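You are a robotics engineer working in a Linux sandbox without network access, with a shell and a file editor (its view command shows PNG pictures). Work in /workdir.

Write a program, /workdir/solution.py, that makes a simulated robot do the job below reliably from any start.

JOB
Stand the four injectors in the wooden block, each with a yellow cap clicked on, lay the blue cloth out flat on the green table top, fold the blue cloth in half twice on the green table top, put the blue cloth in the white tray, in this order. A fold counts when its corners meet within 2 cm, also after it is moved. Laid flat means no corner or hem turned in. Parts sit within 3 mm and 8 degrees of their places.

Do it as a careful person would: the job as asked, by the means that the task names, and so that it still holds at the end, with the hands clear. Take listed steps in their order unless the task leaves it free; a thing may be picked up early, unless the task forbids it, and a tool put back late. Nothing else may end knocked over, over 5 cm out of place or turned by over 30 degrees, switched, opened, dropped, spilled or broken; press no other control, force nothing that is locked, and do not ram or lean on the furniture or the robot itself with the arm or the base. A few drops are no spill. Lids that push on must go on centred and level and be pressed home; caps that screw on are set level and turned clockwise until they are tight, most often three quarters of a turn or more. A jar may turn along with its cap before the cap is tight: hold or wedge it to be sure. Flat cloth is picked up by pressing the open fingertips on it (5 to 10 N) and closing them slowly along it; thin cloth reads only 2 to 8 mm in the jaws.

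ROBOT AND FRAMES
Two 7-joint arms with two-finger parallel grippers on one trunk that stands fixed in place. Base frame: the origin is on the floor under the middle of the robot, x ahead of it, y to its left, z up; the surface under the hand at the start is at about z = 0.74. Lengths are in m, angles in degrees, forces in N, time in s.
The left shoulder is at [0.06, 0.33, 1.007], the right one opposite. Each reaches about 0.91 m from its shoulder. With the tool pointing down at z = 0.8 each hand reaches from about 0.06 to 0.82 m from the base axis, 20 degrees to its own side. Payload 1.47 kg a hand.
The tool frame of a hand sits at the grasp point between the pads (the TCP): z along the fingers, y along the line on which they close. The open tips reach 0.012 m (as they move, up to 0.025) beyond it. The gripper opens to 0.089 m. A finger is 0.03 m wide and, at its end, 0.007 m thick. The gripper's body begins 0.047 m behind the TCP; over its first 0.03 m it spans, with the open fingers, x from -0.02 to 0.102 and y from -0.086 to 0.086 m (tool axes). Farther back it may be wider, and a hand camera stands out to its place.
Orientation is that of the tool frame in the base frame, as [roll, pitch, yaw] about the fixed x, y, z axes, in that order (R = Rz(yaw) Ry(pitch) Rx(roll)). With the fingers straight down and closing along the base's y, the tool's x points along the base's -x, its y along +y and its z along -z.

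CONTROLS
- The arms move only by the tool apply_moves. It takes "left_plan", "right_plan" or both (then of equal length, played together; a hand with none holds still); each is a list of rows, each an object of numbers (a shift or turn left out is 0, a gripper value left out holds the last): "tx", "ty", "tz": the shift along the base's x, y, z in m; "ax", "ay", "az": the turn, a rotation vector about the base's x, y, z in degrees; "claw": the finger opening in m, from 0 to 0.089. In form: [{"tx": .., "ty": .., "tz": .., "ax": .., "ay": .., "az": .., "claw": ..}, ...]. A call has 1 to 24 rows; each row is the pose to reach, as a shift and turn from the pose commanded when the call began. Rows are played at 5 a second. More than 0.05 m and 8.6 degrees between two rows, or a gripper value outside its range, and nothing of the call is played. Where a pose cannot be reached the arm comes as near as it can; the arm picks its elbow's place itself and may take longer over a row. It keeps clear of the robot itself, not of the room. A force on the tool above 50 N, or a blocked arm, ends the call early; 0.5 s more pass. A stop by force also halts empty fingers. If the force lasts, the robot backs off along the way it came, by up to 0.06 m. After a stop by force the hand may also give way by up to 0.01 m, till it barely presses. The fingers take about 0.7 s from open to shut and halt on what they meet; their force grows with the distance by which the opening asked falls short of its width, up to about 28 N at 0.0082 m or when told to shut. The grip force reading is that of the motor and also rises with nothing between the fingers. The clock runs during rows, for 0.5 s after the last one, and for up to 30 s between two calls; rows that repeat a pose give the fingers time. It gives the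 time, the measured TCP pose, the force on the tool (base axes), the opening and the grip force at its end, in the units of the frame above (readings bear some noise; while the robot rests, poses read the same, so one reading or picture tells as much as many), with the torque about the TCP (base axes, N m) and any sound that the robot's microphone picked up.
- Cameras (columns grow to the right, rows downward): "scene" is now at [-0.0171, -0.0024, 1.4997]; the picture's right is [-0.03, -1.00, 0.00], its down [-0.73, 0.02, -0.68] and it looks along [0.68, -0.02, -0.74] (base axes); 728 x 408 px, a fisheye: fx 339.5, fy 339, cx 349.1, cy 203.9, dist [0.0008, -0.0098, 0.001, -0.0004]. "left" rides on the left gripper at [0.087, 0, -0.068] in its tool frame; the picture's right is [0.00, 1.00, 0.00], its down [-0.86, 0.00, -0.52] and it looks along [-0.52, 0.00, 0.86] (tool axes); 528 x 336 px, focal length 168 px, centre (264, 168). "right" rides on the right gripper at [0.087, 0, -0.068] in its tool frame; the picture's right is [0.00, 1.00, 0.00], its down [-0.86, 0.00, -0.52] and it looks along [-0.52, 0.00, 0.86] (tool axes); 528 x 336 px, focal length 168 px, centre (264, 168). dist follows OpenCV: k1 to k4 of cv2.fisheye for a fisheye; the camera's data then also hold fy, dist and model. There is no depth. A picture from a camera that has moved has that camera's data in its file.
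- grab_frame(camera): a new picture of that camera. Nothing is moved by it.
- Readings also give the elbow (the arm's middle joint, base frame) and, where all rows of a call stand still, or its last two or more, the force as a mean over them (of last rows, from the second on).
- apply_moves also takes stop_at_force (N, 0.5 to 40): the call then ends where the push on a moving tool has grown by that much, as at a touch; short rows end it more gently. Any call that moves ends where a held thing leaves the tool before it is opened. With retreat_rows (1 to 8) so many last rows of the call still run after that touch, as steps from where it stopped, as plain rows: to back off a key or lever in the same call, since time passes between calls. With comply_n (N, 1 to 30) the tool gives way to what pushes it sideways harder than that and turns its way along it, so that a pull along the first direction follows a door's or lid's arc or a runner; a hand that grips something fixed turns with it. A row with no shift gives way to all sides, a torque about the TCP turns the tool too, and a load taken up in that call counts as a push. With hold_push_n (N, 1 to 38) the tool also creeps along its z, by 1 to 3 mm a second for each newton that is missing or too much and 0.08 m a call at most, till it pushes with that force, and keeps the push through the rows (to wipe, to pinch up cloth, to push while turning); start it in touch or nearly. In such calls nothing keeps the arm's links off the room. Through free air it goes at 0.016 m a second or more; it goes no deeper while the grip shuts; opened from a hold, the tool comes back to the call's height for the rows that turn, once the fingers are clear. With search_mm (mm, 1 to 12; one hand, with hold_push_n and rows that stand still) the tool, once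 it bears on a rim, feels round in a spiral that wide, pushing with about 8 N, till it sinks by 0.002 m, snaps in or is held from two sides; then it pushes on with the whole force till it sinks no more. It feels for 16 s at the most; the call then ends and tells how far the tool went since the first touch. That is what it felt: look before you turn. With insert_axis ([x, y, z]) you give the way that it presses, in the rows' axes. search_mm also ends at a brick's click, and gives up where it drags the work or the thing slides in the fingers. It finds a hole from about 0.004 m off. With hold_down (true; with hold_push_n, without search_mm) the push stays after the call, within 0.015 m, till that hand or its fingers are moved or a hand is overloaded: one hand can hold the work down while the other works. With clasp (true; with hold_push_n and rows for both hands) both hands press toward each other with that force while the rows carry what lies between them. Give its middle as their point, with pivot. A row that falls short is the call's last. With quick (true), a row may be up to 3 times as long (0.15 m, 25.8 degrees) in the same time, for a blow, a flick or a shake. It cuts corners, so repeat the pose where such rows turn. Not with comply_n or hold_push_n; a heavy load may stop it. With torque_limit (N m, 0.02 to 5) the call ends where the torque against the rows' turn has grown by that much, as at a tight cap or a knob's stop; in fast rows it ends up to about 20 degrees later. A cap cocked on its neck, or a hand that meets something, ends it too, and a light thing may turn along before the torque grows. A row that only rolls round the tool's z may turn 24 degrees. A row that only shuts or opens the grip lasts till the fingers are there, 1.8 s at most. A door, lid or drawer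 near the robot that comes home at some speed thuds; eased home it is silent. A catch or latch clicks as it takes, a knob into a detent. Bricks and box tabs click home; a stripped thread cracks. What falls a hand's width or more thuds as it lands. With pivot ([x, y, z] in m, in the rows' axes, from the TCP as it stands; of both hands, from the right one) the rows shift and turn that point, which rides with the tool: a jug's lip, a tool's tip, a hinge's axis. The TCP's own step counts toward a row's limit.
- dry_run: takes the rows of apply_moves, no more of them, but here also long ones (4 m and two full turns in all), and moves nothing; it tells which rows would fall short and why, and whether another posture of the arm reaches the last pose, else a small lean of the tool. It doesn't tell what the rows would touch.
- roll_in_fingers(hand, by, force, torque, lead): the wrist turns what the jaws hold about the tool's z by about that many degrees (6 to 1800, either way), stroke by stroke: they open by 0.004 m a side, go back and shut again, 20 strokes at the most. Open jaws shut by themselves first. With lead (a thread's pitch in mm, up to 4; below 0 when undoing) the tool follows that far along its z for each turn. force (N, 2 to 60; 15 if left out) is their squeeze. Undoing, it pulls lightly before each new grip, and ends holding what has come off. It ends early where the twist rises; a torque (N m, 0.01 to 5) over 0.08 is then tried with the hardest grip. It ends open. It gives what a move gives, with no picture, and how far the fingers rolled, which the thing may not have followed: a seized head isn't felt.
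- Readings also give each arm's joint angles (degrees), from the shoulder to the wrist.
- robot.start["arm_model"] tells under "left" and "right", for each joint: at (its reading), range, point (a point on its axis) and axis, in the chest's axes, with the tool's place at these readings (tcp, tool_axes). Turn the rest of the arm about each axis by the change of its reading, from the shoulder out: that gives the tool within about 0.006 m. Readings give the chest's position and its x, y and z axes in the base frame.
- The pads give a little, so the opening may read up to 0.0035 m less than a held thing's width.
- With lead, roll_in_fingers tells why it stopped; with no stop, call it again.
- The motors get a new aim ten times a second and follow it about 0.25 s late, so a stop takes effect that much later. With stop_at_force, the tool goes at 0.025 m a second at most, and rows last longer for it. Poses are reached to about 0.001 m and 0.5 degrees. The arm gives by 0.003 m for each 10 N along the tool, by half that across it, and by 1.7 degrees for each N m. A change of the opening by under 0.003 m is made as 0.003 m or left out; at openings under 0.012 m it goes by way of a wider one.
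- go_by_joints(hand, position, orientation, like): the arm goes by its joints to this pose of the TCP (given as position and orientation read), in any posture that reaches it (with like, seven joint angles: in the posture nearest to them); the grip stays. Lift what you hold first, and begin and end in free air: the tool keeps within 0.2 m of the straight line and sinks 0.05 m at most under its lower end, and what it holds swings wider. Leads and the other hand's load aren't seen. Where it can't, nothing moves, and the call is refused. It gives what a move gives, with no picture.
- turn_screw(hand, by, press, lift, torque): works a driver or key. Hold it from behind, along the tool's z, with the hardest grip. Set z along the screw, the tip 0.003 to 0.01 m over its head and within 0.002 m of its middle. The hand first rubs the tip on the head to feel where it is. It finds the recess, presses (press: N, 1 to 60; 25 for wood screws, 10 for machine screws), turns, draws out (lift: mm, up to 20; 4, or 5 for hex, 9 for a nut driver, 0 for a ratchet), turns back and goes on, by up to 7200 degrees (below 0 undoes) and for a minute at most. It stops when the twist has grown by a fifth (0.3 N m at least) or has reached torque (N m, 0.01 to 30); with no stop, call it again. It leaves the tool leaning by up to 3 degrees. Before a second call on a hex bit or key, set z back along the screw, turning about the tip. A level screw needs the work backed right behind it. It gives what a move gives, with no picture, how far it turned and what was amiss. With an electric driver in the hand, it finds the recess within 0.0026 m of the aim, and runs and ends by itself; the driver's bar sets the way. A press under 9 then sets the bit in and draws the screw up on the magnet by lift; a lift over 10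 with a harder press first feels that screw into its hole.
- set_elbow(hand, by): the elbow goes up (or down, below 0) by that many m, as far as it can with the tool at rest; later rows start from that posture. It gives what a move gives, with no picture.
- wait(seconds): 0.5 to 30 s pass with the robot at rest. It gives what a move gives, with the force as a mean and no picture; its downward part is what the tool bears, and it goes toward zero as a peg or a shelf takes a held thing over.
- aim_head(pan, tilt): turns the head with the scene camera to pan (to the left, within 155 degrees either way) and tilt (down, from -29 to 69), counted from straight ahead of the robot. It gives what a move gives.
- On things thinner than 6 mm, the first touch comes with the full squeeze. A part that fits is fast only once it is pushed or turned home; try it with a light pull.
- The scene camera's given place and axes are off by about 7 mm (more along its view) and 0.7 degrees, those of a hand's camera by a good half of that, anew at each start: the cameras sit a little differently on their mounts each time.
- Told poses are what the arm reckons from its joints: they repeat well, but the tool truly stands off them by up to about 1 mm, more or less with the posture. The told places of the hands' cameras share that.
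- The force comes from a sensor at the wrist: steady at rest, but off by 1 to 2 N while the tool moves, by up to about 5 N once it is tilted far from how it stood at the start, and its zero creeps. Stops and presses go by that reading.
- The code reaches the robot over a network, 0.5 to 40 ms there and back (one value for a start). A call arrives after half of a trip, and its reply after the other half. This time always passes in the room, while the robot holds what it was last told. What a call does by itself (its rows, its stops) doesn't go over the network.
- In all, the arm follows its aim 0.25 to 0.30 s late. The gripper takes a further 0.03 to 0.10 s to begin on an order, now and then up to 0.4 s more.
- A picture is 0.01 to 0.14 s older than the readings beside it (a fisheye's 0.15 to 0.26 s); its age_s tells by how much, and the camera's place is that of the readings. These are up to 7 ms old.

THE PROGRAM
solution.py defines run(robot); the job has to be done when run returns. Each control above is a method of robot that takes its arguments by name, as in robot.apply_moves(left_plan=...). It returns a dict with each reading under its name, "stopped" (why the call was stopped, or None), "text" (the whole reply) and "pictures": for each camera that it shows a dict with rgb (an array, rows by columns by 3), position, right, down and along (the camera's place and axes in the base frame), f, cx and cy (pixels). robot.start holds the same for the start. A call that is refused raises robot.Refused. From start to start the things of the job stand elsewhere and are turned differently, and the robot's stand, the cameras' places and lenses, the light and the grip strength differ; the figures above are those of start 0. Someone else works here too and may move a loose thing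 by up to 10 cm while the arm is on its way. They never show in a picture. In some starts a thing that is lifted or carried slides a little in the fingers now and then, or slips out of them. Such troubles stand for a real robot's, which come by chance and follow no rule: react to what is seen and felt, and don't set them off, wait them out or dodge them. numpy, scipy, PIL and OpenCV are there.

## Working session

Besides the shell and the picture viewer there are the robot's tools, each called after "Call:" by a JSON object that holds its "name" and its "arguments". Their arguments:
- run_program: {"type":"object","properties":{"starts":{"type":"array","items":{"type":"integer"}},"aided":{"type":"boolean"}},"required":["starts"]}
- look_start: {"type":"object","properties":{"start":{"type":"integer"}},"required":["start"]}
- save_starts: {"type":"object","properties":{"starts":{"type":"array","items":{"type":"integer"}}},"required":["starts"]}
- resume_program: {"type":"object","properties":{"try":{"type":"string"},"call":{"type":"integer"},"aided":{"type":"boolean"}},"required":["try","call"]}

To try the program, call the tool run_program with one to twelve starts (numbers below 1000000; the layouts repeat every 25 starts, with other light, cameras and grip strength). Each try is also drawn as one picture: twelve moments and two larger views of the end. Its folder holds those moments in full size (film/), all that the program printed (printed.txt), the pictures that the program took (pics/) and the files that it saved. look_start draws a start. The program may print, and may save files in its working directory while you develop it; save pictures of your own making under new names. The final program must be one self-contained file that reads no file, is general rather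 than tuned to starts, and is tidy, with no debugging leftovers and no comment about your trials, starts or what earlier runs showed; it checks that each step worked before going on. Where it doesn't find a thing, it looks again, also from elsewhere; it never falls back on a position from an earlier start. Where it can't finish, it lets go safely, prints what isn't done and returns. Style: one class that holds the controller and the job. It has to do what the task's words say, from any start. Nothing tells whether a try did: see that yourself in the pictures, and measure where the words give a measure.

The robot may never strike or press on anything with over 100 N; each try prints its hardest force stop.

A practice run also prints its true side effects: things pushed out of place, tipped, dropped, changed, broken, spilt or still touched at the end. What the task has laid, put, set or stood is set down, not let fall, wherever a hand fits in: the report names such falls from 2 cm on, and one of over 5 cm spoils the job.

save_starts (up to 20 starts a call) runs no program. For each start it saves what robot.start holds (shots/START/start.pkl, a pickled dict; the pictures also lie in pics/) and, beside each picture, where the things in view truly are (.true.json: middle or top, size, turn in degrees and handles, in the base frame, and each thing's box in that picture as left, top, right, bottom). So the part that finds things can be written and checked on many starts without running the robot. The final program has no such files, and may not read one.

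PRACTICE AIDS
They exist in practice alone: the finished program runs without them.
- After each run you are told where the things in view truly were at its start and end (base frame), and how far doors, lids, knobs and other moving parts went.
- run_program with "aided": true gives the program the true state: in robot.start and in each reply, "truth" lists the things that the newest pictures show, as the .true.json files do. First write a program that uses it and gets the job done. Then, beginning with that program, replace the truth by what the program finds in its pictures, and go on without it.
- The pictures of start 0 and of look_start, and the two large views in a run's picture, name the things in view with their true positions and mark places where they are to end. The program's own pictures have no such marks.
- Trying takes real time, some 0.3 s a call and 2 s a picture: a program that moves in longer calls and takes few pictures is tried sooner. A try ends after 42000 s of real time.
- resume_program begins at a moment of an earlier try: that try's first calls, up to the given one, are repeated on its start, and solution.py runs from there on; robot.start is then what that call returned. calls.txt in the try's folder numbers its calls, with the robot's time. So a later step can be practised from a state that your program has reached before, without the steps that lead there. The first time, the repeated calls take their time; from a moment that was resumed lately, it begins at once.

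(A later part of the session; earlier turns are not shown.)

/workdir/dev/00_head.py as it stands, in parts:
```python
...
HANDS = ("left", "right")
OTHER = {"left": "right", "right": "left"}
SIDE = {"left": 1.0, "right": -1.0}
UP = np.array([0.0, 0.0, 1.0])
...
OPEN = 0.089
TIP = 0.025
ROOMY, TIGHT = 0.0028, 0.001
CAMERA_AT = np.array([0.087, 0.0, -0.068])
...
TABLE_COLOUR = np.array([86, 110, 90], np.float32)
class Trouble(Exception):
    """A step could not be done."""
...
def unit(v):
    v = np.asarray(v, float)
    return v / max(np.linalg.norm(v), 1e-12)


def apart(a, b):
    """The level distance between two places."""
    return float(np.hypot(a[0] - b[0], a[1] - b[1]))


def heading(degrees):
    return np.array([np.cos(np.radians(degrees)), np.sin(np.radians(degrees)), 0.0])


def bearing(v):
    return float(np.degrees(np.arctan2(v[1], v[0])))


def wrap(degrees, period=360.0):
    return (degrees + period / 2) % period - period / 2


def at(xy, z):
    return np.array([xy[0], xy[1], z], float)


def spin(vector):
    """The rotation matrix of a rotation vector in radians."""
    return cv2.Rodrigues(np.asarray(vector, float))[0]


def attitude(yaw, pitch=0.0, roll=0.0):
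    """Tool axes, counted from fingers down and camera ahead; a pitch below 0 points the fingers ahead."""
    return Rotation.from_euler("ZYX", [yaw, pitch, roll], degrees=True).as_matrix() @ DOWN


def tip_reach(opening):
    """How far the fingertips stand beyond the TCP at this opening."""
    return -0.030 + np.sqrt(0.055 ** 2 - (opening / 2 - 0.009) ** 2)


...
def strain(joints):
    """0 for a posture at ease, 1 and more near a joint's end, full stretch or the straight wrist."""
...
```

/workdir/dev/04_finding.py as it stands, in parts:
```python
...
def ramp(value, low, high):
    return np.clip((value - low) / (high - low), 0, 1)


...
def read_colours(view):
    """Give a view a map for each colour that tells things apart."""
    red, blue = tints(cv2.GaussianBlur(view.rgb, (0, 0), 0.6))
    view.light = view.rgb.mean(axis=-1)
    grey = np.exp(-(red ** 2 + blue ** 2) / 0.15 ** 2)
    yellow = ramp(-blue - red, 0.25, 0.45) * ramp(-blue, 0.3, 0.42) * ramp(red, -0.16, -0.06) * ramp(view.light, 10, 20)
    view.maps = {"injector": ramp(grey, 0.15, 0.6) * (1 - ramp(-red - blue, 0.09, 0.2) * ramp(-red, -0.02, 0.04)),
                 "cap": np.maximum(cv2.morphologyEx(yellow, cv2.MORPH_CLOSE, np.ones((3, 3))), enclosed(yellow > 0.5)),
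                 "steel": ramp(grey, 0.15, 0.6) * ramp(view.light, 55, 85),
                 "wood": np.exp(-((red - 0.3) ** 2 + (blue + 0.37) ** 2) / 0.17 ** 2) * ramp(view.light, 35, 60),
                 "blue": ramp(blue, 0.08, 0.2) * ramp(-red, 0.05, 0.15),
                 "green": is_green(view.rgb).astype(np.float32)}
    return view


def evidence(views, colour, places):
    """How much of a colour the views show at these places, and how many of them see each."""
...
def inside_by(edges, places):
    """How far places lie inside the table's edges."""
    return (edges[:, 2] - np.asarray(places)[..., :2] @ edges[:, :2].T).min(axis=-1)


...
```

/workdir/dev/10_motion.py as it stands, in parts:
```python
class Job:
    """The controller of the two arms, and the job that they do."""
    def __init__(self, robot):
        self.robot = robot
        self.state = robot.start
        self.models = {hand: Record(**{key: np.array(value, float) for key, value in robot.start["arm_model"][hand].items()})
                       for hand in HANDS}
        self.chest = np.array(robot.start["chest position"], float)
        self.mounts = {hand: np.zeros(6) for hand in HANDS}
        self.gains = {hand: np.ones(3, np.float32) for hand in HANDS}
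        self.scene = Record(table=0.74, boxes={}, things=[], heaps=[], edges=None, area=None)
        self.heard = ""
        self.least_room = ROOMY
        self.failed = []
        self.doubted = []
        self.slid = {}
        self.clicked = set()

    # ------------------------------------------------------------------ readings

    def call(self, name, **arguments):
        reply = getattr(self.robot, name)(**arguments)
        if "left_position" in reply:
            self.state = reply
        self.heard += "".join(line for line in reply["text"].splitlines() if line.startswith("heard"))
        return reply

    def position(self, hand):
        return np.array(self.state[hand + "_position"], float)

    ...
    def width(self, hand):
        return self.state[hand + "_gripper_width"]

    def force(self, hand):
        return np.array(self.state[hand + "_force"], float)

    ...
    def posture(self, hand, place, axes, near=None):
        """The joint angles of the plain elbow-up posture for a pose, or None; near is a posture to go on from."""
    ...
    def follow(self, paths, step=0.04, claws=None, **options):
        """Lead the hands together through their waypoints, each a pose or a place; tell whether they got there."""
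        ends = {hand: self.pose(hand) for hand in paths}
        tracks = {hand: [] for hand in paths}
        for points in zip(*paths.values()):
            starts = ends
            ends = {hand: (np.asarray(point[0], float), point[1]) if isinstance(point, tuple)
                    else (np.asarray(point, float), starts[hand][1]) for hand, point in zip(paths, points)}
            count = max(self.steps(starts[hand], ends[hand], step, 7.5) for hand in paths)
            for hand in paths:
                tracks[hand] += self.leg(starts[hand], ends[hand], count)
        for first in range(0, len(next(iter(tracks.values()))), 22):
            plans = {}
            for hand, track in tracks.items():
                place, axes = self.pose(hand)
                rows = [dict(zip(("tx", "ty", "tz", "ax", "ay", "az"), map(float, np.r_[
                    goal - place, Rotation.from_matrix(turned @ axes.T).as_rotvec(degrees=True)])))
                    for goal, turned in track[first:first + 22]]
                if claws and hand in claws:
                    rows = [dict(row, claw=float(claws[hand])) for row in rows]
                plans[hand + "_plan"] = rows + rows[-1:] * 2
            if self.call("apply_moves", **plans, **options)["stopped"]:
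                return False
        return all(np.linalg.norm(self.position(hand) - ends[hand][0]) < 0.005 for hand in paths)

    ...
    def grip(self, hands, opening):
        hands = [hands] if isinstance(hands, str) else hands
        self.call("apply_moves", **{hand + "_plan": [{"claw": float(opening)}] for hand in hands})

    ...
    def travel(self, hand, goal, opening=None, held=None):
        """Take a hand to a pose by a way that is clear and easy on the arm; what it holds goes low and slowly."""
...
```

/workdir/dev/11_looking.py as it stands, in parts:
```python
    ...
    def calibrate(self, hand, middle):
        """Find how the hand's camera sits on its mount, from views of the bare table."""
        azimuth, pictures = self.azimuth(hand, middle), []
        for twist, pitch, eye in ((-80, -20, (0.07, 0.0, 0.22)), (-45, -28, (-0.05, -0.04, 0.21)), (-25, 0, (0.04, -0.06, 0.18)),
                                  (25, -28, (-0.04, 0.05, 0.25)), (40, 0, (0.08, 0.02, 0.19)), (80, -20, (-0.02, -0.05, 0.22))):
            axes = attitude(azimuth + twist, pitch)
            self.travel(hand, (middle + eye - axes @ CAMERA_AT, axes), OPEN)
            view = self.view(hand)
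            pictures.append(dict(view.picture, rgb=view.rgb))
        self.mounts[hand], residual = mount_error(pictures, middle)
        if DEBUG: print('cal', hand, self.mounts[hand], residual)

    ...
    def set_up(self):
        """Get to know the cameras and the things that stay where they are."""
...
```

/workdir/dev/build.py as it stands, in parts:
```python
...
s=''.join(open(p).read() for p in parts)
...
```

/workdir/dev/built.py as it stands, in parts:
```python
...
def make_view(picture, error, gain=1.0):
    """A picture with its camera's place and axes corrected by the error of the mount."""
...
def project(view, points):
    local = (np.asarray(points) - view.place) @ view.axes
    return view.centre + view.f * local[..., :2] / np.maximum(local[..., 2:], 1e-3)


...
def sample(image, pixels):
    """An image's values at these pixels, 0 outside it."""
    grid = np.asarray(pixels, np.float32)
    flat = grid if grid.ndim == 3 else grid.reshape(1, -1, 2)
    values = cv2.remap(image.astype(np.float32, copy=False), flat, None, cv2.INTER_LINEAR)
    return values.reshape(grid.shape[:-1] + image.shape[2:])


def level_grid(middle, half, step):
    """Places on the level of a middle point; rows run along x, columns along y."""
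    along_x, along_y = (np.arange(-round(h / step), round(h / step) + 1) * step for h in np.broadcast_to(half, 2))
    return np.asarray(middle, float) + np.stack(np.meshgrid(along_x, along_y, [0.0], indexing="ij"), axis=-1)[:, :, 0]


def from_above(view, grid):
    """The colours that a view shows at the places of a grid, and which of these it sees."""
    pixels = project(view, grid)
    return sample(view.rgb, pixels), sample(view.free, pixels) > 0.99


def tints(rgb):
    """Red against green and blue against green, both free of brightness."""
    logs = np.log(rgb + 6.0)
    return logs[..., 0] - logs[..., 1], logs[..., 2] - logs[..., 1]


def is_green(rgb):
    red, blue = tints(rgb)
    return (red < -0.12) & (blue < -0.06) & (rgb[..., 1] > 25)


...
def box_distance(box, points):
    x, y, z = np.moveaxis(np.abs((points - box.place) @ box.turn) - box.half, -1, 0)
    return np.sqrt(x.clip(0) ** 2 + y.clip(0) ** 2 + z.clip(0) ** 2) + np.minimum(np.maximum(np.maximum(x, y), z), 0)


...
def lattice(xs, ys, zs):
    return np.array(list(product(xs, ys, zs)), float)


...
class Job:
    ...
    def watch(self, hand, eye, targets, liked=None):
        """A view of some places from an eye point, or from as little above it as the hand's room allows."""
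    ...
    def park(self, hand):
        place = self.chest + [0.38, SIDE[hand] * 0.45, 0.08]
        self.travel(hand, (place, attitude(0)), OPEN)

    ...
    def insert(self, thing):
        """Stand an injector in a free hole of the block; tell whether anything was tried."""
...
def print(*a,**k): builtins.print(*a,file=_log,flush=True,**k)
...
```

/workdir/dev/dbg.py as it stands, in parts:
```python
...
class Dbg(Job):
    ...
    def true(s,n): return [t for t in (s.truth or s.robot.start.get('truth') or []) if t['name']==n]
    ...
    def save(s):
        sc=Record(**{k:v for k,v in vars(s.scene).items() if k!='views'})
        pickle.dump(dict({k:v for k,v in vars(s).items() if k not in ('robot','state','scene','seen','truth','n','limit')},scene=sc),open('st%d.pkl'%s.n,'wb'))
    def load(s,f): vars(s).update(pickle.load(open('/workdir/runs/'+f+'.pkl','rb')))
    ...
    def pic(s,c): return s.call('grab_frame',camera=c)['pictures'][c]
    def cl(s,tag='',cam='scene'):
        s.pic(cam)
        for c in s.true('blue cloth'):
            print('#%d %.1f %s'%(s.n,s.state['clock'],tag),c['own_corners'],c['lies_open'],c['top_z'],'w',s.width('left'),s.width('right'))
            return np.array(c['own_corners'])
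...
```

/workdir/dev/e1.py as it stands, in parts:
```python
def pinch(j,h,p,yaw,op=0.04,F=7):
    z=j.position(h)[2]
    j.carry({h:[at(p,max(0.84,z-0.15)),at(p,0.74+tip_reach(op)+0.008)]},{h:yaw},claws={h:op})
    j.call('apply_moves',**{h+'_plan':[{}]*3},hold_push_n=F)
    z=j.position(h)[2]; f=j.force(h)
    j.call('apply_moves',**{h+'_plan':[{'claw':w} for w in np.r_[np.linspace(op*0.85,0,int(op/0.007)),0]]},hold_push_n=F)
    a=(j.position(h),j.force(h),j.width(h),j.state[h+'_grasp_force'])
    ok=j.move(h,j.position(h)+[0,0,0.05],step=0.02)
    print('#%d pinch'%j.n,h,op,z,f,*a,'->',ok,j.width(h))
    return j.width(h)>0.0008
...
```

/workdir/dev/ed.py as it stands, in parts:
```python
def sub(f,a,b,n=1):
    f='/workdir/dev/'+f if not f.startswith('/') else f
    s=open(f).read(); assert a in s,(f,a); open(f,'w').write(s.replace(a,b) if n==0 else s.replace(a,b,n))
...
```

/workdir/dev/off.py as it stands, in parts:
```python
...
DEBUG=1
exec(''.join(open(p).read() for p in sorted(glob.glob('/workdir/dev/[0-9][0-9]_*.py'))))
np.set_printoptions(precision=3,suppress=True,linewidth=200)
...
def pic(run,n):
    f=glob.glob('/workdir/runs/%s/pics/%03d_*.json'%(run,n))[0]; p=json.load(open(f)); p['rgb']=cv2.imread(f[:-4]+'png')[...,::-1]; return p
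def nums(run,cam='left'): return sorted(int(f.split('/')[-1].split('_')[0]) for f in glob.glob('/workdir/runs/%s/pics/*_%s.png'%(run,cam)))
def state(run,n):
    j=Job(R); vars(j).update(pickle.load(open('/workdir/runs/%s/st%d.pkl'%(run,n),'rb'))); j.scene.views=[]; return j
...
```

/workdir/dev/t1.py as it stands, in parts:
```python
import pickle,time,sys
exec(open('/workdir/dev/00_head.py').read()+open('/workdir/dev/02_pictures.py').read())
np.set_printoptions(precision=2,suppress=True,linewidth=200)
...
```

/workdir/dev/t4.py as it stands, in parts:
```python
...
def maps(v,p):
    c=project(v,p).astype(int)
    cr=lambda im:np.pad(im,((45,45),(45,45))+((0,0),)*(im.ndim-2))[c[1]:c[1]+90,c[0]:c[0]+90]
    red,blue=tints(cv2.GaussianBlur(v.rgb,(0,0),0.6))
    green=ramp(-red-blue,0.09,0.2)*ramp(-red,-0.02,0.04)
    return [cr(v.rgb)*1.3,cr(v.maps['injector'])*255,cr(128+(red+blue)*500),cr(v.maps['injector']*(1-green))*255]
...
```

```bash
cd /workdir && cat > dev/06_cloth.py <<'E'

# ---------------------------------------------------------------------- the cloth's outline

def find_cloth(views, scene):
    """The patch of the table that all views show blue: its points, outline and share of the whole cloth."""
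    step = 0.002
    grid = level_grid(at(scene.boxes["board"].top + [0.15, -0.33, 0], scene.table + 0.003), (0.4, 0.5), step)
    shown, count = np.ones(grid.shape[:2]), np.zeros(grid.shape[:2])
    for view in views:
        pixels = project(view, grid)
        seen = sample(view.free, pixels) > 0.99
        shown, count = np.where(seen, np.minimum(shown, sample(view.maps["cloth"], pixels)), shown), count + seen
    mask = (shown > 0.5) & (count > 0) & (inside_by(scene.edges, grid) > -0.03) & (box_distance(scene.boxes["basket"], grid) > 0.03)
    labels, _ = ndimage.label(ndimage.binary_opening(mask))
    sizes = np.bincount(labels.ravel())[1:]
    if not len(sizes) or sizes.max() * step ** 2 < 0.04 * CLOTH ** 2:
        return None
    mask = ndimage.binary_fill_holes(labels == 1 + np.argmax(sizes))
    columns, rows = max(cv2.findContours(mask.astype(np.uint8), cv2.RETR_EXTERNAL, cv2.CHAIN_APPROX_NONE)[0], key=len)[:, 0].T
    cloth = Record(points=grid[mask], outline=grid[rows, columns], share=mask.sum() * (step / CLOTH) ** 2,
                   whole=count[ndimage.binary_dilation(mask, iterations=2)].min() > 0)
    cloth.middle = cloth.points.mean(axis=0)
    box = cv2.boxPoints(cv2.minAreaRect(cloth.outline[:, :2].astype(np.float32)))
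    cloth.frame = np.array(sorted((at(corner, grid[0, 0, 2]) for corner in box), key=lambda corner: bearing(corner - cloth.middle)))
    sides = [unit(b - a) for a, b in zip(cloth.frame, np.roll(cloth.frame, -1, axis=0))]
    cloth.corners = np.array([cloth.outline[np.argmax(cloth.outline @ (before - after))] for before, after in zip(np.roll(sides, 1, axis=0), sides)])
    return cloth


def inward_from(cloth, tip, reach=0.06):
    """The direction from a tip of the outline into the cloth."""
    return unit(cloth.points[np.linalg.norm(cloth.points - tip, axis=1) < reach].mean(axis=0) - tip)

E
cat > dev/14_cloth.py <<'E'

    # ------------------------------------------------------------------ handling the cloth

    def choose_spot(self):
        """The roomiest place near the table's front edge for the cloth to lie flat."""
        scene, board = self.scene, self.scene.boxes["board"]
        grid = level_grid(at(board.top + [0.1, -0.4, 0], scene.table + 0.008), (0.3, 0.4), 0.005)
        views = [self.watch("right", at(board.top + [0.08, side, 0], scene.table + 0.36), grid[20:-20:20, 20:-20:20].reshape(-1, 3), attitude(0, -15))
                 for side in (-0.55, -0.4)]
        taken = ndimage.binary_opening(np.max([evidence(views, colour, grid)[0] for colour in ("gaudy", "steel")], axis=0) > 0.6)
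        taken |= np.min([box_distance(box, grid) for box in scene.boxes.values()], axis=0) < 0.003
        room = ndimage.distance_transform_cdt(~taken, metric="chessboard") * 0.005 - CLOTH / 2
        brink = np.abs(inside_by(scene.edges, grid) - CLOTH / 2 - 0.022)
        score = np.minimum(room, 0.04) - 2 * brink - 0.05 * np.abs(grid[..., 1] - board.top[1] + 0.35)
        self.spot = at(grid[np.unravel_index(np.argmax(score), score.shape)], scene.table)
        if DEBUG: print('spot', self.spot - board.top, room.flat[np.argmax(score)])

    def see_cloth(self, hand="right", near=None, sides=(-0.07, 0.07), height=0.37):
        """Look at the cloth from above, and from other places if it is not all in view."""
        near, cloth = self.spot if near is None else near, None
        for shift in ((0, 0), (0, -0.25), (0.15, 0), (0, 0.15)):
            middle = at((near if cloth is None else cloth.middle) + at(shift, 0) * (cloth is None), self.scene.table)
            targets = middle + lattice((-0.17, 0, 0.17), (-0.22, 0, 0.22), [0])
            views = [self.watch(hand, middle + [0, side, height], targets, attitude(0, -15)) for side in sides]
            cloth = find_cloth(views, self.scene)
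            if cloth is not None and cloth.whole and apart(cloth.middle, middle) < 0.2:
                break
        if cloth is None:
            raise Trouble("the blue cloth is not to be seen on the table")
        cloth.views = views
        return cloth

    def tips_at(self, hand, point, yaw, roll=0.0):
        """The pose with the shut fingertips at a point, leaning outward only as much as the reach demands."""
        across = heading(self.azimuth(hand, point) - 90)
        for lean in range(0, 76, 4):
            axes = spin(across * np.radians(lean)) @ attitude(yaw, 0, roll)
            place = point - TIP * axes[:, 2]
            joints = self.posture(hand, place, axes)
            if joints is not None and joints[3] > 58:
                break
        return place, axes

    def pinch_pose(self, hand, spot, yaw, opening):
        """The pose with both open fingertips just above the table at a spot, and its strain."""
        options = []
        for pitch in (0, -8, 8, -16, 16, -24, 24, -32, 32):
            axes = attitude(yaw, pitch)
            place = at(spot, self.scene.table + 0.006 + 0.012 * abs(axes[2, 0])) - axes[:, 2] * tip_reach(opening)
            effort = max(strain(self.posture(hand, place + UP * rise, axes)) for rise in (0, 0.07))
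            options.append((max(effort, 0.9) + abs(pitch) / 40, (place, axes)))
        return min(options, key=lambda option: option[0])

    def pinch(self, spots, opening=0.04):
        """Press the open fingertips on the cloth and close them along it; spots gives each hand its place and yaw."""
        poses = {hand: self.pinch_pose(hand, *spot, opening)[1] for hand, spot in spots.items()}
        for hand, (place, axes) in poses.items():
            self.travel(hand, (place + UP * 0.06, axes), opening)
        self.follow({hand: [pose] for hand, pose in poses.items()}, step=0.02)
        self.call("apply_moves", **{hand + "_plan": [{}] * 3 for hand in poses}, hold_push_n=7)
        openings = [*np.arange(opening - 0.007, 0.0125, -0.007), 0, 0, 0, 0]
        rows = [{"claw": float(width), "tx": 0.0002 * (-1) ** index} for index, width in enumerate(openings)]
        self.call("apply_moves", **{hand + "_plan": rows for hand in poses}, hold_push_n=7)
        self.follow({hand: [self.position(hand) + UP * 0.025] for hand in poses}, step=0.01)
        if DEBUG: print('  #%d pinch' % self.n, {hand: (self.position(hand).round(3), round(spots[hand][1]), self.width(hand)) for hand in spots})
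        return self.has_cloth(*spots)

    def has_cloth(self, *hands):
        return all(0.0008 < self.width(hand) < 0.02 for hand in hands)

    def pinch_tip(self, hand, tip, inward, goal):
        """The spot for a ridge along the middle of a tip, with the yaw from which its heading turns best to the goal."""
        spot, turn = tip + inward * 0.03, wrap(goal - bearing(inward))
        azimuth = self.azimuth(hand, spot)
        self.facing[hand] = min((0, 180), key=lambda flip: max(abs(wrap(bearing(inward) + flip - azimuth) + part * turn) for part in (0, 1)))
        return {hand: (spot, bearing(inward) + self.facing[hand])}

    def carry(self, paths, headings, step=0.03, roll=0.0):
        """Lead the fingertips through their points, with the held tips of the cloth turned to these headings."""
        self.follow({hand: [self.tips_at(hand, point, headings[hand] + self.facing[hand], roll) for point in path]
                     for hand, path in paths.items()}, step=step)
        return self.has_cloth(*paths)

    def let_go(self, *hands):
        self.grip(hands, 0.03)
        self.follow({hand: [self.position(hand) - self.axes(hand)[:, 2] * 0.03, self.position(hand) + UP * 0.08] for hand in hands}, step=0.02)

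    def tighten(self, most):
        """Draw the hands apart until the cloth between them is taut; give half their distance."""
        way = unit(self.position("left") - self.position("right"))
        self.call("wait", seconds=0.5)
        rest = (self.force("right") - self.force("left")) @ way / 2
        while True:
            half = np.linalg.norm(np.subtract(*(self.position(hand) + TIP * self.axes(hand)[:, 2] for hand in HANDS))) / 2
            pull = (self.force("right") - self.force("left")) @ way / 2 - rest
            if DEBUG: print('   taut %.4f %.2f' % (half, pull), self.width("left"), self.width("right"))
            if pull > 1.0 or half > most or not self.has_cloth(*HANDS):
                return half
            self.follow({hand: [self.position(hand) + way * SIDE[hand] * 0.003] for hand in HANDS})

    def trail(self, hand):
        """Let the cloth hang from a hand, then lay it out in a line, so that a corner trails toward the other hand."""
        side, lane = SIDE[hand], self.spot + [-0.02, -0.02, 0]
        here = self.position(hand)
        self.follow({hand: [at(here, lane[2] + 0.2)]}, step=0.03)
        return self.carry({hand: [at(here, lane[2] + 0.36), lane + [0, -side * 0.2, 0.46], lane + [0, -side * 0.2, 0.41],
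                                  lane + [0, -side * 0.05, 0.27], lane + [0, side * 0.21, 0.04]]}, {hand: -side * 90}, 0.04)

    def take_diagonal(self, cloth):
        """Go from corner to corner of the hanging cloth until the hands hold two that lie opposite."""
        hand = "right" if cloth.middle[1] < self.spot[1] + 0.05 else "left"
        self.park(OTHER[hand])
        tips = cloth.corners[np.argsort(-np.linalg.norm(cloth.corners - cloth.middle, axis=1))]
        tips = [tip for tip in tips if inside_by(self.scene.edges, tip) > 0.0] or [cloth.middle + 0.001]
        tip = tips[self.tries % len(tips)]
        if not (self.pinch(self.pinch_tip(hand, tip, inward_from(cloth, tip), -SIDE[hand] * 90)) and self.trail(hand)):
            return False
        for turn in range(4):
            held, hand = hand, OTHER[hand]
            cloth = self.see_cloth(hand, self.spot + [0, SIDE[hand] * 0.1, 0], (SIDE[hand] * 0.08,), 0.28, False)
            tip = cloth.outline[np.argmax(np.linalg.norm((cloth.outline - self.position(held))[:, :2], axis=1))]
            if not self.pinch(self.pinch_tip(hand, tip, inward_from(cloth, tip), -SIDE[hand] * 90)):
                return False
            if apart(*map(self.position, HANDS)) > 0.345 and turn:
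                return True
            self.let_go(held)
            self.park(held)
            if not self.trail(hand):
                return False
        return False

    def open_triangle(self):
        """Lay the cloth down folded along its diagonal, and take a corner of the upper half in the right hand."""
        spot, across = self.spot + [0, -0.02, 0], {"left": -90, "right": 90}
        half = min(apart(*map(self.position, HANDS)) / 2, 0.175)
        if not self.carry({hand: [spot + [0.1, SIDE[hand] * half, 0.27]] for hand in HANDS}, across):
            return False
        half = self.tighten(0.2)
        if not self.carry({hand: [spot + [x, SIDE[hand] * half, z] for x, z in ((0.1, 0.21), (-0.11, 0.012))] for hand in HANDS}, across):
            return False
        self.let_go("right")
        cloth = self.see_cloth("right", spot, (-0.05,), 0.3, False)
        apex = cloth.outline[np.argmax(cloth.outline[:, 0])]
        inward = inward_from(cloth, apex, 0.1)
        return self.pinch(self.pinch_tip("right", apex + inward * 0.015, inward, 135), 0.034)

    def lay_flat(self, way):
        """Let the cloth hang from two neighbouring corners and draw it down onto the table, ahead (1) or back (-1)."""
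        spot, headings = self.spot, {hand: bearing([-way, -SIDE[hand]]) for hand in HANDS}
        half = min(apart(*map(self.position, HANDS)) / 2 - 0.02, 0.11)
        middle = at(np.mean([self.position(hand) for hand in HANDS], axis=0), spot[2])
        self.follow({hand: [self.position(hand) + UP * 0.08 + unit(middle - self.position(hand)) * [0.012, 0.012, 0]] for hand in HANDS}, step=0.02)
        if not self.carry({hand: [point + [0, SIDE[hand] * half, 0] for point in (middle + UP * 0.27, spot + [-way * 0.17, 0, 0.35])] for hand in HANDS}, headings):
            return False
        half = self.tighten(0.15)
        path = [(-0.17, 0.31), (-0.1, 0.22), (0.02, 0.09), (0.1, 0.025), (0.135, 0.005)]
        return self.carry({hand: [spot + [way * x, SIDE[hand] * half, z] for x, z in path] for hand in HANDS}, headings)
E
python3 - <<'E'
import sys; sys.path.insert(0,'/workdir/dev')
from ed import *
sub('dev/00_head.py','ROOMY, TIGHT','CLOTH = 0.31\nROOMY, TIGHT')
sub('dev/04_finding.py','''                 "green": is''','''                 "cloth": ramp(blue, -0.05, 0.3) * ramp(-red, 0.05, 0.15),
                 "gaudy": np.maximum(yellow, ramp(red, 0.6, 0.9)),
                 "green": is''')
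sub('dev/10_motion.py','        self.clicked = set()\n','        self.clicked = set()\n        self.spot = None\n        self.facing = {}\n        self.tries = 0\n')
sub('dev/14_cloth.py','''sides=(-0.07, 0.07), height=0.37):''','''sides=(-0.07, 0.07), height=0.37, whole=True):''')
sub('dev/14_cloth.py','''if cloth is not None and cloth.whole and apart(cloth.middle, middle) < 0.2:''','''if cloth is not None and (not whole or cloth.whole and apart(cloth.middle, middle) < 0.2):''')
E
cat dev/ed.py; cat > /tmp/r.py <<'E'
exec(open('/workdir/dev/off.py').read())
for run,n in (('017_start5',81),('029_start53',7),('029_start62',7),('029_start60',7),('029_start64',7)):
    n=n if run[1]=='1' else nums(run,'right')[1]
    p=pic(run,n); v=make_view(p,np.zeros(6)); g=TABLE_COLOUR/np.median(v.rgb[is_green(v.rgb)&v.free],axis=0); v=make_view(p,np.zeros(6),g)
    r,b=tints(v.rgb); m=(b>0.15)&(r<-0.1)&v.free
    print(run,g,np.median(v.rgb[m],axis=0),np.quantile(b[m],[.1,.5,.9]),np.quantile(r[m],[.1,.5,.9]), tints(TABLE_COLOUR))
E
python3 /tmp/r.py
```

```text
def sub(f,a,b,n=1):
    f='/workdir/dev/'+f if not f.startswith('/') else f
    s=open(f).read(); assert a in s,(f,a); open(f,'w').write(s.replace(a,b) if n==0 else s.replace(a,b,n))
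def cut(f,a,b,new):
    f='/workdir/dev/'+f
    s=open(f).read(); i=s.index(a); k=s.index(b,i+1) if b else len(s); open(f,'w').write(s[:i]+new+s[k:])
017_start5 [1.117 1.068 1.084] [ 71.481 110.    175.663] [0.427 0.451 0.468] [-0.431 -0.406 -0.352] (np.float32(-0.23180151), np.float32(-0.18924189))
029_start53 [1.211 1.183 1.216] [43.606 66.237 98.514] [0.296 0.421 0.529] [-0.457 -0.351 -0.201] (np.float32(-0.23180151), np.float32(-0.18924189))
029_start62 [0.878 0.866 0.865] [ 47.388  67.559 100.817] [0.247 0.405 0.511] [-0.42  -0.314 -0.181] (np.float32(-0.23180151), np.float32(-0.18924189))
029_start60 [0.896 0.902 0.978] [ 56.438  80.246 123.261] [0.28  0.423 0.511] [-0.413 -0.314 -0.189] (np.float32(-0.23180151), np.float32(-0.18924189))
029_start64 [0.935 0.94  0.968] [ 47.674  71.453 106.452] [0.308 0.418 0.509] [-0.435 -0.325 -0.193] (np.float32(-0.23180151), np.float32(-0.18924189))Traceback (most recent call last):
  File "<stdin>", line 3, in <module>
  File "/workdir/dev/ed.py", line 3, in sub
    s=open(f).read(); assert a in s,(f,a); open(f,'w').write(s.replace(a,b) if n==0 else s.replace(a,b,n))
      ~~~~^^^
FileNotFoundError: [Errno 2] No such file or directory: '/workdir/dev/dev/00_head.py'
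```

```bash
cd /workdir && python3 - <<'E'
import sys; sys.path.insert(0,'/workdir/dev')
from ed import *
sub('00_head.py','ROOMY, TIGHT','CLOTH = 0.31\nROOMY, TIGHT')
sub('04_finding.py','''                 "green": is''','''                 "cloth": ramp(blue, -0.05, 0.3) * ramp(-red, 0.03, 0.12),
                 "gaudy": np.maximum(yellow, ramp(red, 0.6, 0.9)),
                 "green": is''')
sub('10_motion.py','        self.clicked = set()\n','        self.clicked = set()\n        self.spot = None\n        self.facing = {}\n        self.tries = 0\n')
sub('14_cloth.py','''sides=(-0.07, 0.07), height=0.37):''','''sides=(-0.07, 0.07), height=0.37, whole=True):''')
sub('14_cloth.py','''if cloth is not None and cloth.whole and apart(cloth.middle, middle) < 0.2:''','''if cloth is not None and (not whole or cloth.whole and apart(cloth.middle, middle) < 0.2):''')
# calibration: skip views out of reach, pull the bare spot within reach
sub('11_looking.py','''            self.travel(hand, (middle + eye - axes @ CAMERA_AT, axes), OPEN)
''','''            place = middle + eye - axes @ CAMERA_AT
            while strain(self.posture(hand, place, axes)) > 1.2 and apart(place, middle) < 0.3:
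                place = place - heading(azimuth) * 0.02 * np.sign(apart(place, self.chest + self.models[hand].point[0]) - 0.45)
            self.travel(hand, (place, axes), OPEN)
''')
sub('dbg.py','''    def cl(s,''','''    def see_cloth(s,*a,**k):
        c=Job.see_cloth(s,*a,**k); t=s.true('blue cloth'); I=lambda v:'(%s)'%','.join('%d'%round(x*1000) for x in v)
        print('#%d %.0fs CLOTH %.3f'%(s.n,s.state['clock'],c.share),*[I((k-s.spot)[:2]) for k in c.corners],'|',*([t[0]['lies_open'],t[0]['top_z']]+[I(k-s.spot) for k in t[0]['own_corners']] if t else []))
        g=level_grid(s.spot,(0.25,0.3),0.002); im=from_above(c.views[-1],g)[0].clip(0,255).astype(np.uint8).copy(); P=lambda p:tuple(int(x) for x in ((np.array(p)-g[0,0])[1::-1]/0.002).round())
        for k in c.corners: cv2.circle(im,P(k),2,(255,255,0),1)
        for k in (t[0]['own_corners'] if t else []): cv2.circle(im,P(k),1,(255,0,0),-1)
        cv2.imwrite('c%04d.png'%s.n,im[::-1,::-1,::-1]); s.save()
        return c
    def cl(s,''')
sub('dbg.py',"if k not in ('robot','state','scene','seen','truth','n','limit')","if k not in ('robot','state','scene','seen','truth','n','limit','cloth')")
E
cat > dev/e15.py <<'E'
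def relay(j,c,way):
    k=sorted(c.corners,key=lambda p:-way*p[0])[:2]; k=sorted(k,key=lambda p:-p[1]); sp={}
    for h,p in zip(HANDS,k): sp.update(j.pinch_tip(h,p,inward_from(c,p),bearing([-way,-SIDE[h]])))
    ok=j.pinch(sp) and j.lay_flat(way); print('relay',ok); j.let_go(*HANDS); j.park('left')
    return j.see_cloth()
def run(robot):
    j=Dbg(robot); j.limit=600; t0=time.time()
    try:
        j.set_up(); j.scene.heaps=[]; j.park('left'); j.choose_spot()
        for j.tries in range(2):
            c=j.see_cloth(near=j.spot+[0,-0.25,0])
            ok=j.take_diagonal(c); print('diag',ok)
            ok=ok and j.open_triangle(); print('tri',ok)
            ok=ok and j.lay_flat(1); print('lay',ok)
            j.let_go(*HANDS); j.park('left')
            if ok: break
        c=j.see_cloth()
        c=relay(j,c,-1)
        print('DONE',j.n,j.state['clock'],time.time()-t0)
    except Exception:
        import traceback; print(traceback.format_exc())
E
./b.sh dev/e15.py
```

```text
(no output)
```

Call:
{"name": "run_program", "arguments": {"starts": [1,4,5,6,8,13], "aided": true}}

```text
start 1: the program ran to its end; ended at 148 s after 81 calls; force stops 0; side effects: wiper is still touched; picture: runs/030_start1/film.png
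truly, at the start (base frame, m): tested injector middle [0.57, 0.344, 0.802], turned -90.0 degrees; tested injector middle [0.57, 0.298, 0.802], turned -90.0 degrees; tested injector middle [0.57, 0.252, 0.802], turned -90.0 degrees; tested injector middle [0.57, 0.206, 0.802], turned -90.0 degrees; yellow dust cap middle [0.528, 0.278, 0.759], turned -95.0 degrees; yellow dust cap middle [0.524, 0.373, 0.759], turned 161.0 degrees; yellow dust cap middle [0.529, 0.33, 0.759], turned 143.0 degrees; yellow dust cap middle [0.407, 0.355, 0.759], turned 63.0 degrees; blue cloth middle [0.413, -0.366, 0.757], its own corners [[0.519, -0.292, 0.741], [0.479, -0.402, 0.741], [0.343, -0.378, 0.741], [0.331, -0.284, 0.741]], 29% lying open; green table top top [0.67, 0.09, 0.74], turned -90.0 degrees; cloth tray top [0.74, 0.275, 0.744], turned -90.0 degrees; carrying block middle [0.472, 0.275, 0.777], turned -90.0 degrees; injector board middle [0.48, 0.275, 0.77], turned -90.0 degrees; red peg middle [0.685, -0.255, 0.746], turned -4.0 degrees; orange t-shirt middle [0.463, 0.555, 0.783], its own corners (two of the hem, then the upper outer ends) [[0.344, 0.555, 0.749], [0.502, 0.571, 0.745], [0.364, 0.44, 0.756], [0.385, 0.636, 0.749]], the middle of its top edge [0.591, 0.484, 0.746], 14% lying open; yellow peg middle [0.685, -0.305, 0.746], turned 5.0 degrees
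truly, at the end (base frame, m): tested injector middle [0.57, 0.344, 0.802], turned -90.0 degrees; tested injector middle [0.57, 0.298, 0.802], turned -90.0 degrees; tested injector middle [0.57, 0.252, 0.802], turned -90.0 degrees; tested injector middle [0.57, 0.206, 0.802], turned -90.0 degrees; yellow dust cap middle [0.528, 0.278, 0.759], turned -95.0 degrees; yellow dust cap middle [0.524, 0.373, 0.759], turned 161.0 degrees; yellow dust cap middle [0.529, 0.33, 0.759], turned 143.0 degrees; yellow dust cap middle [0.407, 0.355, 0.759], turned 63.0 degrees; blue cloth middle [0.483, -0.378, 0.757], its own corners [[0.469, -0.542, 0.79], [0.4, -0.382, 0.745], [0.582, -0.208, 0.747], [0.429, -0.26, 0.742]], 32% lying open; green table top top [0.67, 0.09, 0.74], turned -90.0 degrees; cloth tray top [0.74, 0.275, 0.744], turned -90.0 degrees; yellow peg middle [0.685, -0.305, 0.746], turned 5.0 degrees; red peg middle [0.685, -0.255, 0.746], turned -4.0 degrees; peg tin middle [0.795, -0.275, 0.755], turned 0.0 degrees; carrying block middle [0.472, 0.275, 0.777], turned -90.0 degrees

start 4: the program ran to its end; ended at 15 s after 10 calls; force stops 0; side effects: none; picture: runs/030_start4/film.png
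truly, at the start (base frame, m): tested injector middle [0.623, 0.387, 0.764], turned 27.0 degrees; tested injector middle [0.633, 0.459, 0.764], turned -16.0 degrees; tested injector middle [0.67, 0.352, 0.802], turned -90.0 degrees; tested injector middle [0.67, 0.306, 0.802], turned -90.0 degrees; yellow dust cap middle [0.485, 0.444, 0.759], turned -90.0 degrees; yellow dust cap middle [0.459, 0.243, 0.747], turned 0.0 degrees; yellow dust cap middle [0.487, 0.239, 0.747], turned 27.0 degrees; blue cloth middle [0.543, -0.251, 0.763], its own corners [[0.652, -0.252, 0.753], [0.571, -0.303, 0.741], [0.498, -0.261, 0.741], [0.58, -0.164, 0.742]], 22% lying open; green table top top [0.77, 0.19, 0.74], turned -90.0 degrees; cloth tray top [0.84, 0.375, 0.744], turned -90.0 degrees; carrying block middle [0.572, 0.375, 0.777], turned -90.0 degrees; injector board middle [0.58, 0.375, 0.77], turned -90.0 degrees
truly, at the end (base frame, m): tested injector middle [0.623, 0.387, 0.764], turned 27.0 degrees; tested injector middle [0.633, 0.459, 0.764], turned -16.0 degrees; tested injector middle [0.67, 0.352, 0.802], turned -90.0 degrees; tested injector middle [0.67, 0.306, 0.802], turned -90.0 degrees; yellow dust cap middle [0.485, 0.444, 0.759], turned -90.0 degrees; yellow dust cap middle [0.459, 0.243, 0.747], turned 0.0 degrees; yellow dust cap middle [0.487, 0.239, 0.747], turned 27.0 degrees; blue cloth middle [0.543, -0.251, 0.763], its own corners [[0.652, -0.252, 0.753], [0.571, -0.303, 0.741], [0.498, -0.261, 0.741], [0.58, -0.164, 0.742]], 22% lying open; green table top top [0.77, 0.19, 0.74], turned -90.0 degrees; cloth tray top [0.84, 0.375, 0.744], turned -90.0 degrees; carrying block middle [0.572, 0.375, 0.777], turned -90.0 degrees; injector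 board middle [0.58, 0.375, 0.77], turned -90.0 degrees; orange t-shirt middle [0.563, 0.658, 0.783], its own corners (two of the hem, then the upper outer ends) [[0.444, 0.657, 0.749], [0.601, 0.674, 0.745], [0.465, 0.542, 0.756], [0.485, 0.739, 0.749]], the middle of its top edge [0.692, 0.587, 0.746], 14% lying open; laundry tray middle [0.57, 0.649, 0.762], turned -90.0 degrees

start 5: the program ran to its end; ended at 150 s after 87 calls; force stops 0; side effects: wiper is still touched; picture: runs/030_start5/film.png
truly, at the start (base frame, m): tested injector middle [0.57, 0.344, 0.802], turned -90.0 degrees; tested injector middle [0.57, 0.298, 0.802], turned -90.0 degrees; tested injector middle [0.57, 0.252, 0.802], turned -90.0 degrees; tested injector middle [0.57, 0.206, 0.802], turned -90.0 degrees; yellow dust cap middle [0.357, 0.352, 0.759], turned 44.0 degrees; yellow dust cap middle [0.392, 0.323, 0.759], turned -179.0 degrees; yellow dust cap middle [0.358, 0.251, 0.759], turned -65.0 degrees; yellow dust cap middle [0.534, 0.341, 0.759], turned -178.0 degrees; blue cloth middle [0.465, -0.365, 0.757], its own corners [[0.594, -0.367, 0.741], [0.509, -0.435, 0.741], [0.407, -0.371, 0.741], [0.472, -0.238, 0.741]], 30% lying open; green table top top [0.67, 0.09, 0.74], turned -90.0 degrees; cloth tray top [0.754, 0.264, 0.744], turned -95.0 degrees; carrying block middle [0.472, 0.275, 0.777], turned -90.0 degrees; injector board middle [0.48, 0.275, 0.77], turned -90.0 degrees
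truly, at the end (base frame, m): tested injector middle [0.57, 0.344, 0.802], turned -90.0 degrees; tested injector middle [0.57, 0.298, 0.802], turned -90.0 degrees; tested injector middle [0.57, 0.252, 0.802], turned -90.0 degrees; tested injector middle [0.57, 0.206, 0.802], turned -90.0 degrees; yellow dust cap middle [0.357, 0.352, 0.759], turned 44.0 degrees; yellow dust cap middle [0.392, 0.323, 0.759], turned -179.0 degrees; yellow dust cap middle [0.358, 0.251, 0.759], turned -65.0 degrees; yellow dust cap middle [0.534, 0.341, 0.759], turned -178.0 degrees; blue cloth middle [0.514, -0.438, 0.758], its own corners [[0.502, -0.598, 0.777], [0.485, -0.453, 0.741], [0.505, -0.256, 0.749], [0.517, -0.389, 0.741]], 31% lying open; green table top top [0.67, 0.09, 0.74], turned -90.0 degrees; cloth tray top [0.754, 0.264, 0.744], turned -95.0 degrees; yellow peg middle [0.685, -0.305, 0.746], turned 5.0 degrees; red peg middle [0.685, -0.255, 0.746], turned -4.0 degrees; peg tin middle [0.795, -0.275, 0.755], turned 0.0 degrees

start 6: the program ran to its end; ended at 234 s after 123 calls; force stops 0; side effects: wiper is still touched; picture: runs/030_start6/film.png
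truly, at the start (base frame, m): tested injector middle [0.283, 0.281, 0.765], turned 1.0 degrees; tested injector middle [0.47, 0.298, 0.802], turned -90.0 degrees; tested injector middle [0.431, 0.302, 0.765], turned -82.0 degrees; tested injector middle [0.29, 0.184, 0.764], turned 123.0 degrees; yellow dust cap middle [0.312, 0.333, 0.759], turned 59.0 degrees; yellow dust cap middle [0.48, 0.165, 0.747], turned -55.0 degrees; yellow dust cap middle [0.237, 0.203, 0.748], turned -90.0 degrees; yellow dust cap middle [0.251, 0.369, 0.759], turned -62.0 degrees; blue cloth middle [0.339, -0.38, 0.757], its own corners [[0.454, -0.371, 0.745], [0.395, -0.428, 0.741], [0.295, -0.393, 0.741], [0.236, -0.297, 0.741]], 29% lying open; green table top top [0.57, 0.09, 0.74], turned -90.0 degrees; cloth tray top [0.658, 0.263, 0.744], turned -88.0 degrees; carrying block middle [0.372, 0.275, 0.777], turned -90.0 degrees; injector board middle [0.38, 0.275, 0.77], turned -90.0 degrees; red peg middle [0.585, -0.255, 0.746], turned -4.0 degrees; yellow peg middle [0.585, -0.305, 0.746], turned 5.0 degrees
truly, at the end (base frame, m): tested injector middle [0.283, 0.281, 0.765], turned 1.0 degrees; tested injector middle [0.47, 0.298, 0.802], turned -90.0 degrees; tested injector middle [0.431, 0.302, 0.765], turned -82.0 degrees; tested injector middle [0.29, 0.184, 0.764], turned 123.0 degrees; yellow dust cap middle [0.312, 0.333, 0.759], turned 59.0 degrees; yellow dust cap middle [0.48, 0.165, 0.747], turned -55.0 degrees; yellow dust cap middle [0.237, 0.203, 0.748], turned -90.0 degrees; yellow dust cap middle [0.251, 0.369, 0.759], turned -62.0 degrees; blue cloth middle [0.411, -0.426, 1.024], its own corners [[0.41, -0.372, 1.147], [0.398, -0.407, 0.949], [0.438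, -0.497, 0.831], [0.42, -0.383, 0.952]], 14% lying open; green table top top [0.57, 0.09, 0.74], turned -90.0 degrees; cloth tray top [0.658, 0.263, 0.744], turned -88.0 degrees; yellow peg middle [0.585, -0.305, 0.746], turned 5.0 degrees; red peg middle [0.585, -0.255, 0.746], turned -4.0 degrees

start 8: the program ran to its end; ended at 15 s after 10 calls; force stops 0; side effects: none; picture: runs/030_start8/film.png
truly, at the start (base frame, m): tested injector middle [0.498, 0.36, 0.765], turned 11.0 degrees; tested injector middle [0.67, 0.348, 0.802], turned -90.0 degrees; tested injector middle [0.67, 0.302, 0.802], turned -90.0 degrees; tested injector middle [0.67, 0.256, 0.802], turned -90.0 degrees; yellow dust cap middle [0.45, 0.322, 0.759], turned -179.0 degrees; yellow dust cap middle [0.485, 0.238, 0.759], turned 19.0 degrees; yellow dust cap middle [0.436, 0.252, 0.747], turned -178.0 degrees; blue cloth middle [0.559, -0.36, 0.761], its own corners [[0.61, -0.28, 0.741], [0.6, -0.404, 0.741], [0.508, -0.378, 0.741], [0.596, -0.277, 0.748]], 20% lying open; green table top top [0.77, 0.14, 0.74], turned -90.0 degrees; cloth tray top [0.84, 0.325, 0.744], turned -90.0 degrees; orange t-shirt middle [0.563, 0.605, 0.783], its own corners (two of the hem, then the upper outer ends) [[0.444, 0.605, 0.749], [0.602, 0.621, 0.745], [0.464, 0.49, 0.756], [0.485, 0.686, 0.749]], the middle of its top edge [0.691, 0.534, 0.746], 14% lying open; laundry tray middle [0.57, 0.597, 0.762], turned -90.0 degrees; red peg middle [0.785, -0.205, 0.746], turned -4.0 degrees; yellow peg middle [0.785, -0.255, 0.746], turned 5.0 degrees
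truly, at the end (base frame, m): tested injector middle [0.498, 0.36, 0.765], turned 11.0 degrees; tested injector middle [0.67, 0.348, 0.802], turned -90.0 degrees; tested injector middle [0.67, 0.302, 0.802], turned -90.0 degrees; tested injector middle [0.67, 0.256, 0.802], turned -90.0 degrees; yellow dust cap middle [0.623, 0.33, 0.759], turned 81.0 degrees; yellow dust cap middle [0.45, 0.322, 0.759], turned -179.0 degrees; yellow dust cap middle [0.485, 0.238, 0.759], turned 19.0 degrees; yellow dust cap middle [0.436, 0.252, 0.747], turned -178.0 degrees; blue cloth middle [0.559, -0.36, 0.761], its own corners [[0.61, -0.28, 0.741], [0.6, -0.404, 0.741], [0.508, -0.378, 0.741], [0.596, -0.277, 0.748]], 20% lying open; green table top top [0.77, 0.14, 0.74], turned -90.0 degrees; cloth tray top [0.84, 0.325, 0.744], turned -90.0 degrees; carrying block middle [0.572, 0.325, 0.777], turned -90.0 degrees; orange t-shirt middle [0.563, 0.605, 0.783], its own corners (two of the hem, then the upper outer ends) [[0.444, 0.605, 0.749], [0.602, 0.621, 0.745], [0.464, 0.49, 0.756], [0.485, 0.686, 0.749]], the middle of its top edge [0.691, 0.534, 0.746], 14% lying open; laundry tray middle [0.57, 0.597, 0.762], turned -90.0 degrees; injector board middle [0.58, 0.325, 0.77], turned -90.0 degrees

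start 13: the program ran to its end; ended at 49 s after 30 calls; force stops 0; side effects: none; picture: runs/030_start13/film.png
truly, at the start (base frame, m): tested injector middle [0.67, 0.294, 0.802], turned -90.0 degrees; tested injector middle [0.67, 0.248, 0.802], turned -90.0 degrees; tested injector middle [0.67, 0.202, 0.802], turned -90.0 degrees; tested injector middle [0.67, 0.156, 0.802], turned -90.0 degrees; yellow dust cap middle [0.464, 0.317, 0.759], turned 75.0 degrees; yellow dust cap middle [0.458, 0.233, 0.759], turned 136.0 degrees; yellow dust cap middle [0.469, 0.177, 0.759], turned 54.0 degrees; blue cloth middle [0.558, -0.399, 0.757], its own corners [[0.683, -0.403, 0.741], [0.604, -0.473, 0.741], [0.48, -0.414, 0.741], [0.51, -0.272, 0.741]], 37% lying open; green table top top [0.77, 0.04, 0.74], turned -90.0 degrees; cloth tray top [0.871, 0.193, 0.744], turned -87.0 degrees; orange t-shirt middle [0.563, 0.505, 0.783], its own corners (two of the hem, then the upper outer ends) [[0.444, 0.505, 0.749], [0.602, 0.521, 0.745], [0.464, 0.39, 0.756], [0.485, 0.586, 0.749]], the middle of its top edge [0.691, 0.434, 0.746], 14% lying open; laundry tray middle [0.57, 0.497, 0.762], turned -90.0 degrees
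truly, at the end (base frame, m): tested injector middle [0.67, 0.294, 0.802], turned -90.0 degrees; tested injector middle [0.67, 0.248, 0.802], turned -90.0 degrees; tested injector middle [0.67, 0.202, 0.802], turned -90.0 degrees; tested injector middle [0.67, 0.156, 0.802], turned -90.0 degrees; yellow dust cap middle [0.464, 0.317, 0.759], turned 75.0 degrees; yellow dust cap middle [0.458, 0.233, 0.759], turned 136.0 degrees; yellow dust cap middle [0.624, 0.223, 0.759], turned -62.0 degrees; yellow dust cap middle [0.469, 0.177, 0.759], turned 54.0 degrees; blue cloth middle [0.558, -0.399, 0.757], its own corners [[0.683, -0.403, 0.741], [0.604, -0.473, 0.741], [0.48, -0.414, 0.741], [0.51, -0.272, 0.741]], 37% lying open; green table top top [0.77, 0.04, 0.74], turned -90.0 degrees; cloth tray top [0.871, 0.193, 0.744], turned -87.0 degrees; orange t-shirt middle [0.563, 0.505, 0.783], its own corners (two of the hem, then the upper outer ends) [[0.444, 0.505, 0.749], [0.602, 0.521, 0.745], [0.464, 0.39, 0.756], [0.485, 0.586, 0.749]], the middle of its top edge [0.691, 0.434, 0.746], 14% lying open; laundry tray middle [0.57, 0.497, 0.762], turned -90.0 degrees; carrying block middle [0.572, 0.225, 0.777], turned -90.0 degrees
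```

```bash
cd /workdir; for s in 1 4 5 6 8 13; do echo == $s; grep -v '^  File\|\^\^\|^cal' runs/030_start$s/log.txt | cut -c1-190 | tail -14; done
```

```text
== 1
  #56 TEXT left hand out of reach, approached as far as the arm can: row 1
spot [ 0.01  -0.555 -0.012] 0.0050000000000000044
#68 109s CLOTH 0.293 (-188,-125) (12,-111) (28,-15) (-156,-7) | 0.29 0.798 (29,-12,1) (-11,-122,1) (-147,-98,1) (-159,-4,1)
  #74 pinch {'right': (array([ 0.493, -0.312,  0.788]), 35, 0.0024)}
#80 147s CLOTH 0.345 (-62,-205) (-8,-273) (96,67) (-60,19) | 0.32 0.792 (-21,-262,50) (-90,-102,5) (92,72,7) (-61,20,2)
Traceback (most recent call last):
<run_path>.Trouble: the left hand cannot reach where it has to go

== 4
Traceback (most recent call last):
<run_path>.Trouble: the right hand cannot reach where it has to go

== 5
  #56 TEXT left hand out of reach, approached as far as the arm can: row 1
spot [ 0.04  -0.615 -0.012] -0.03
#74 118s CLOTH 0.293 (-172,-27) (-98,-101) (70,-27) (-56,101) | 0.3 0.804 (73,-25,1) (-12,-93,1) (-114,-29,1) (-49,104,1)
  #80 pinch {'right': (array([ 0.561, -0.367,  0.788]), 358, 0.0032)}
#86 148s CLOTH 0.337 (-58,-201) (32,-207) (78,7) (-32,73) | 0.31 0.812 (-19,-256,37) (-36,-111,1) (-16,86,9) (-4,-47,1)
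Traceback (most recent call last):
<run_path>.Trouble: the left hand cannot reach where it has to go

== 6
    ok=j.take_diagonal(c); print('diag',ok)
    if not self.trail(hand):
    return self.carry({hand: [at(here, lane[2] + 0.36), lane + [0, -side * 0.2, 0.46], lane + [0, -side * 0.2, 0.41],
                              lane + [0, -side * 0.05, 0.27], lane + [0, side * 0.21, 0.04]]}, {hand: -side * 90}, 0.04)
    self.follow({hand: [self.tips_at(hand, point, headings[hand] + self.facing[hand], roll) for point in path]
                 for hand, path in paths.items()}, step=step)
    ok=Job.follow(s,paths,**k)
    if self.call("apply_moves", **plans, **options)["stopped"]:
    o=Job.call(s,name,**k)
    reply = getattr(self.robot, name)(**arguments)
Refused: row 1 steps farther than a row can; nothing moved

== 8
Traceback (most recent call last):
<run_path>.Trouble: the right hand cannot reach where it has to go

== 13
Traceback (most recent call last):
<run_path>.Trouble: the left hand cannot reach where it has to go
```

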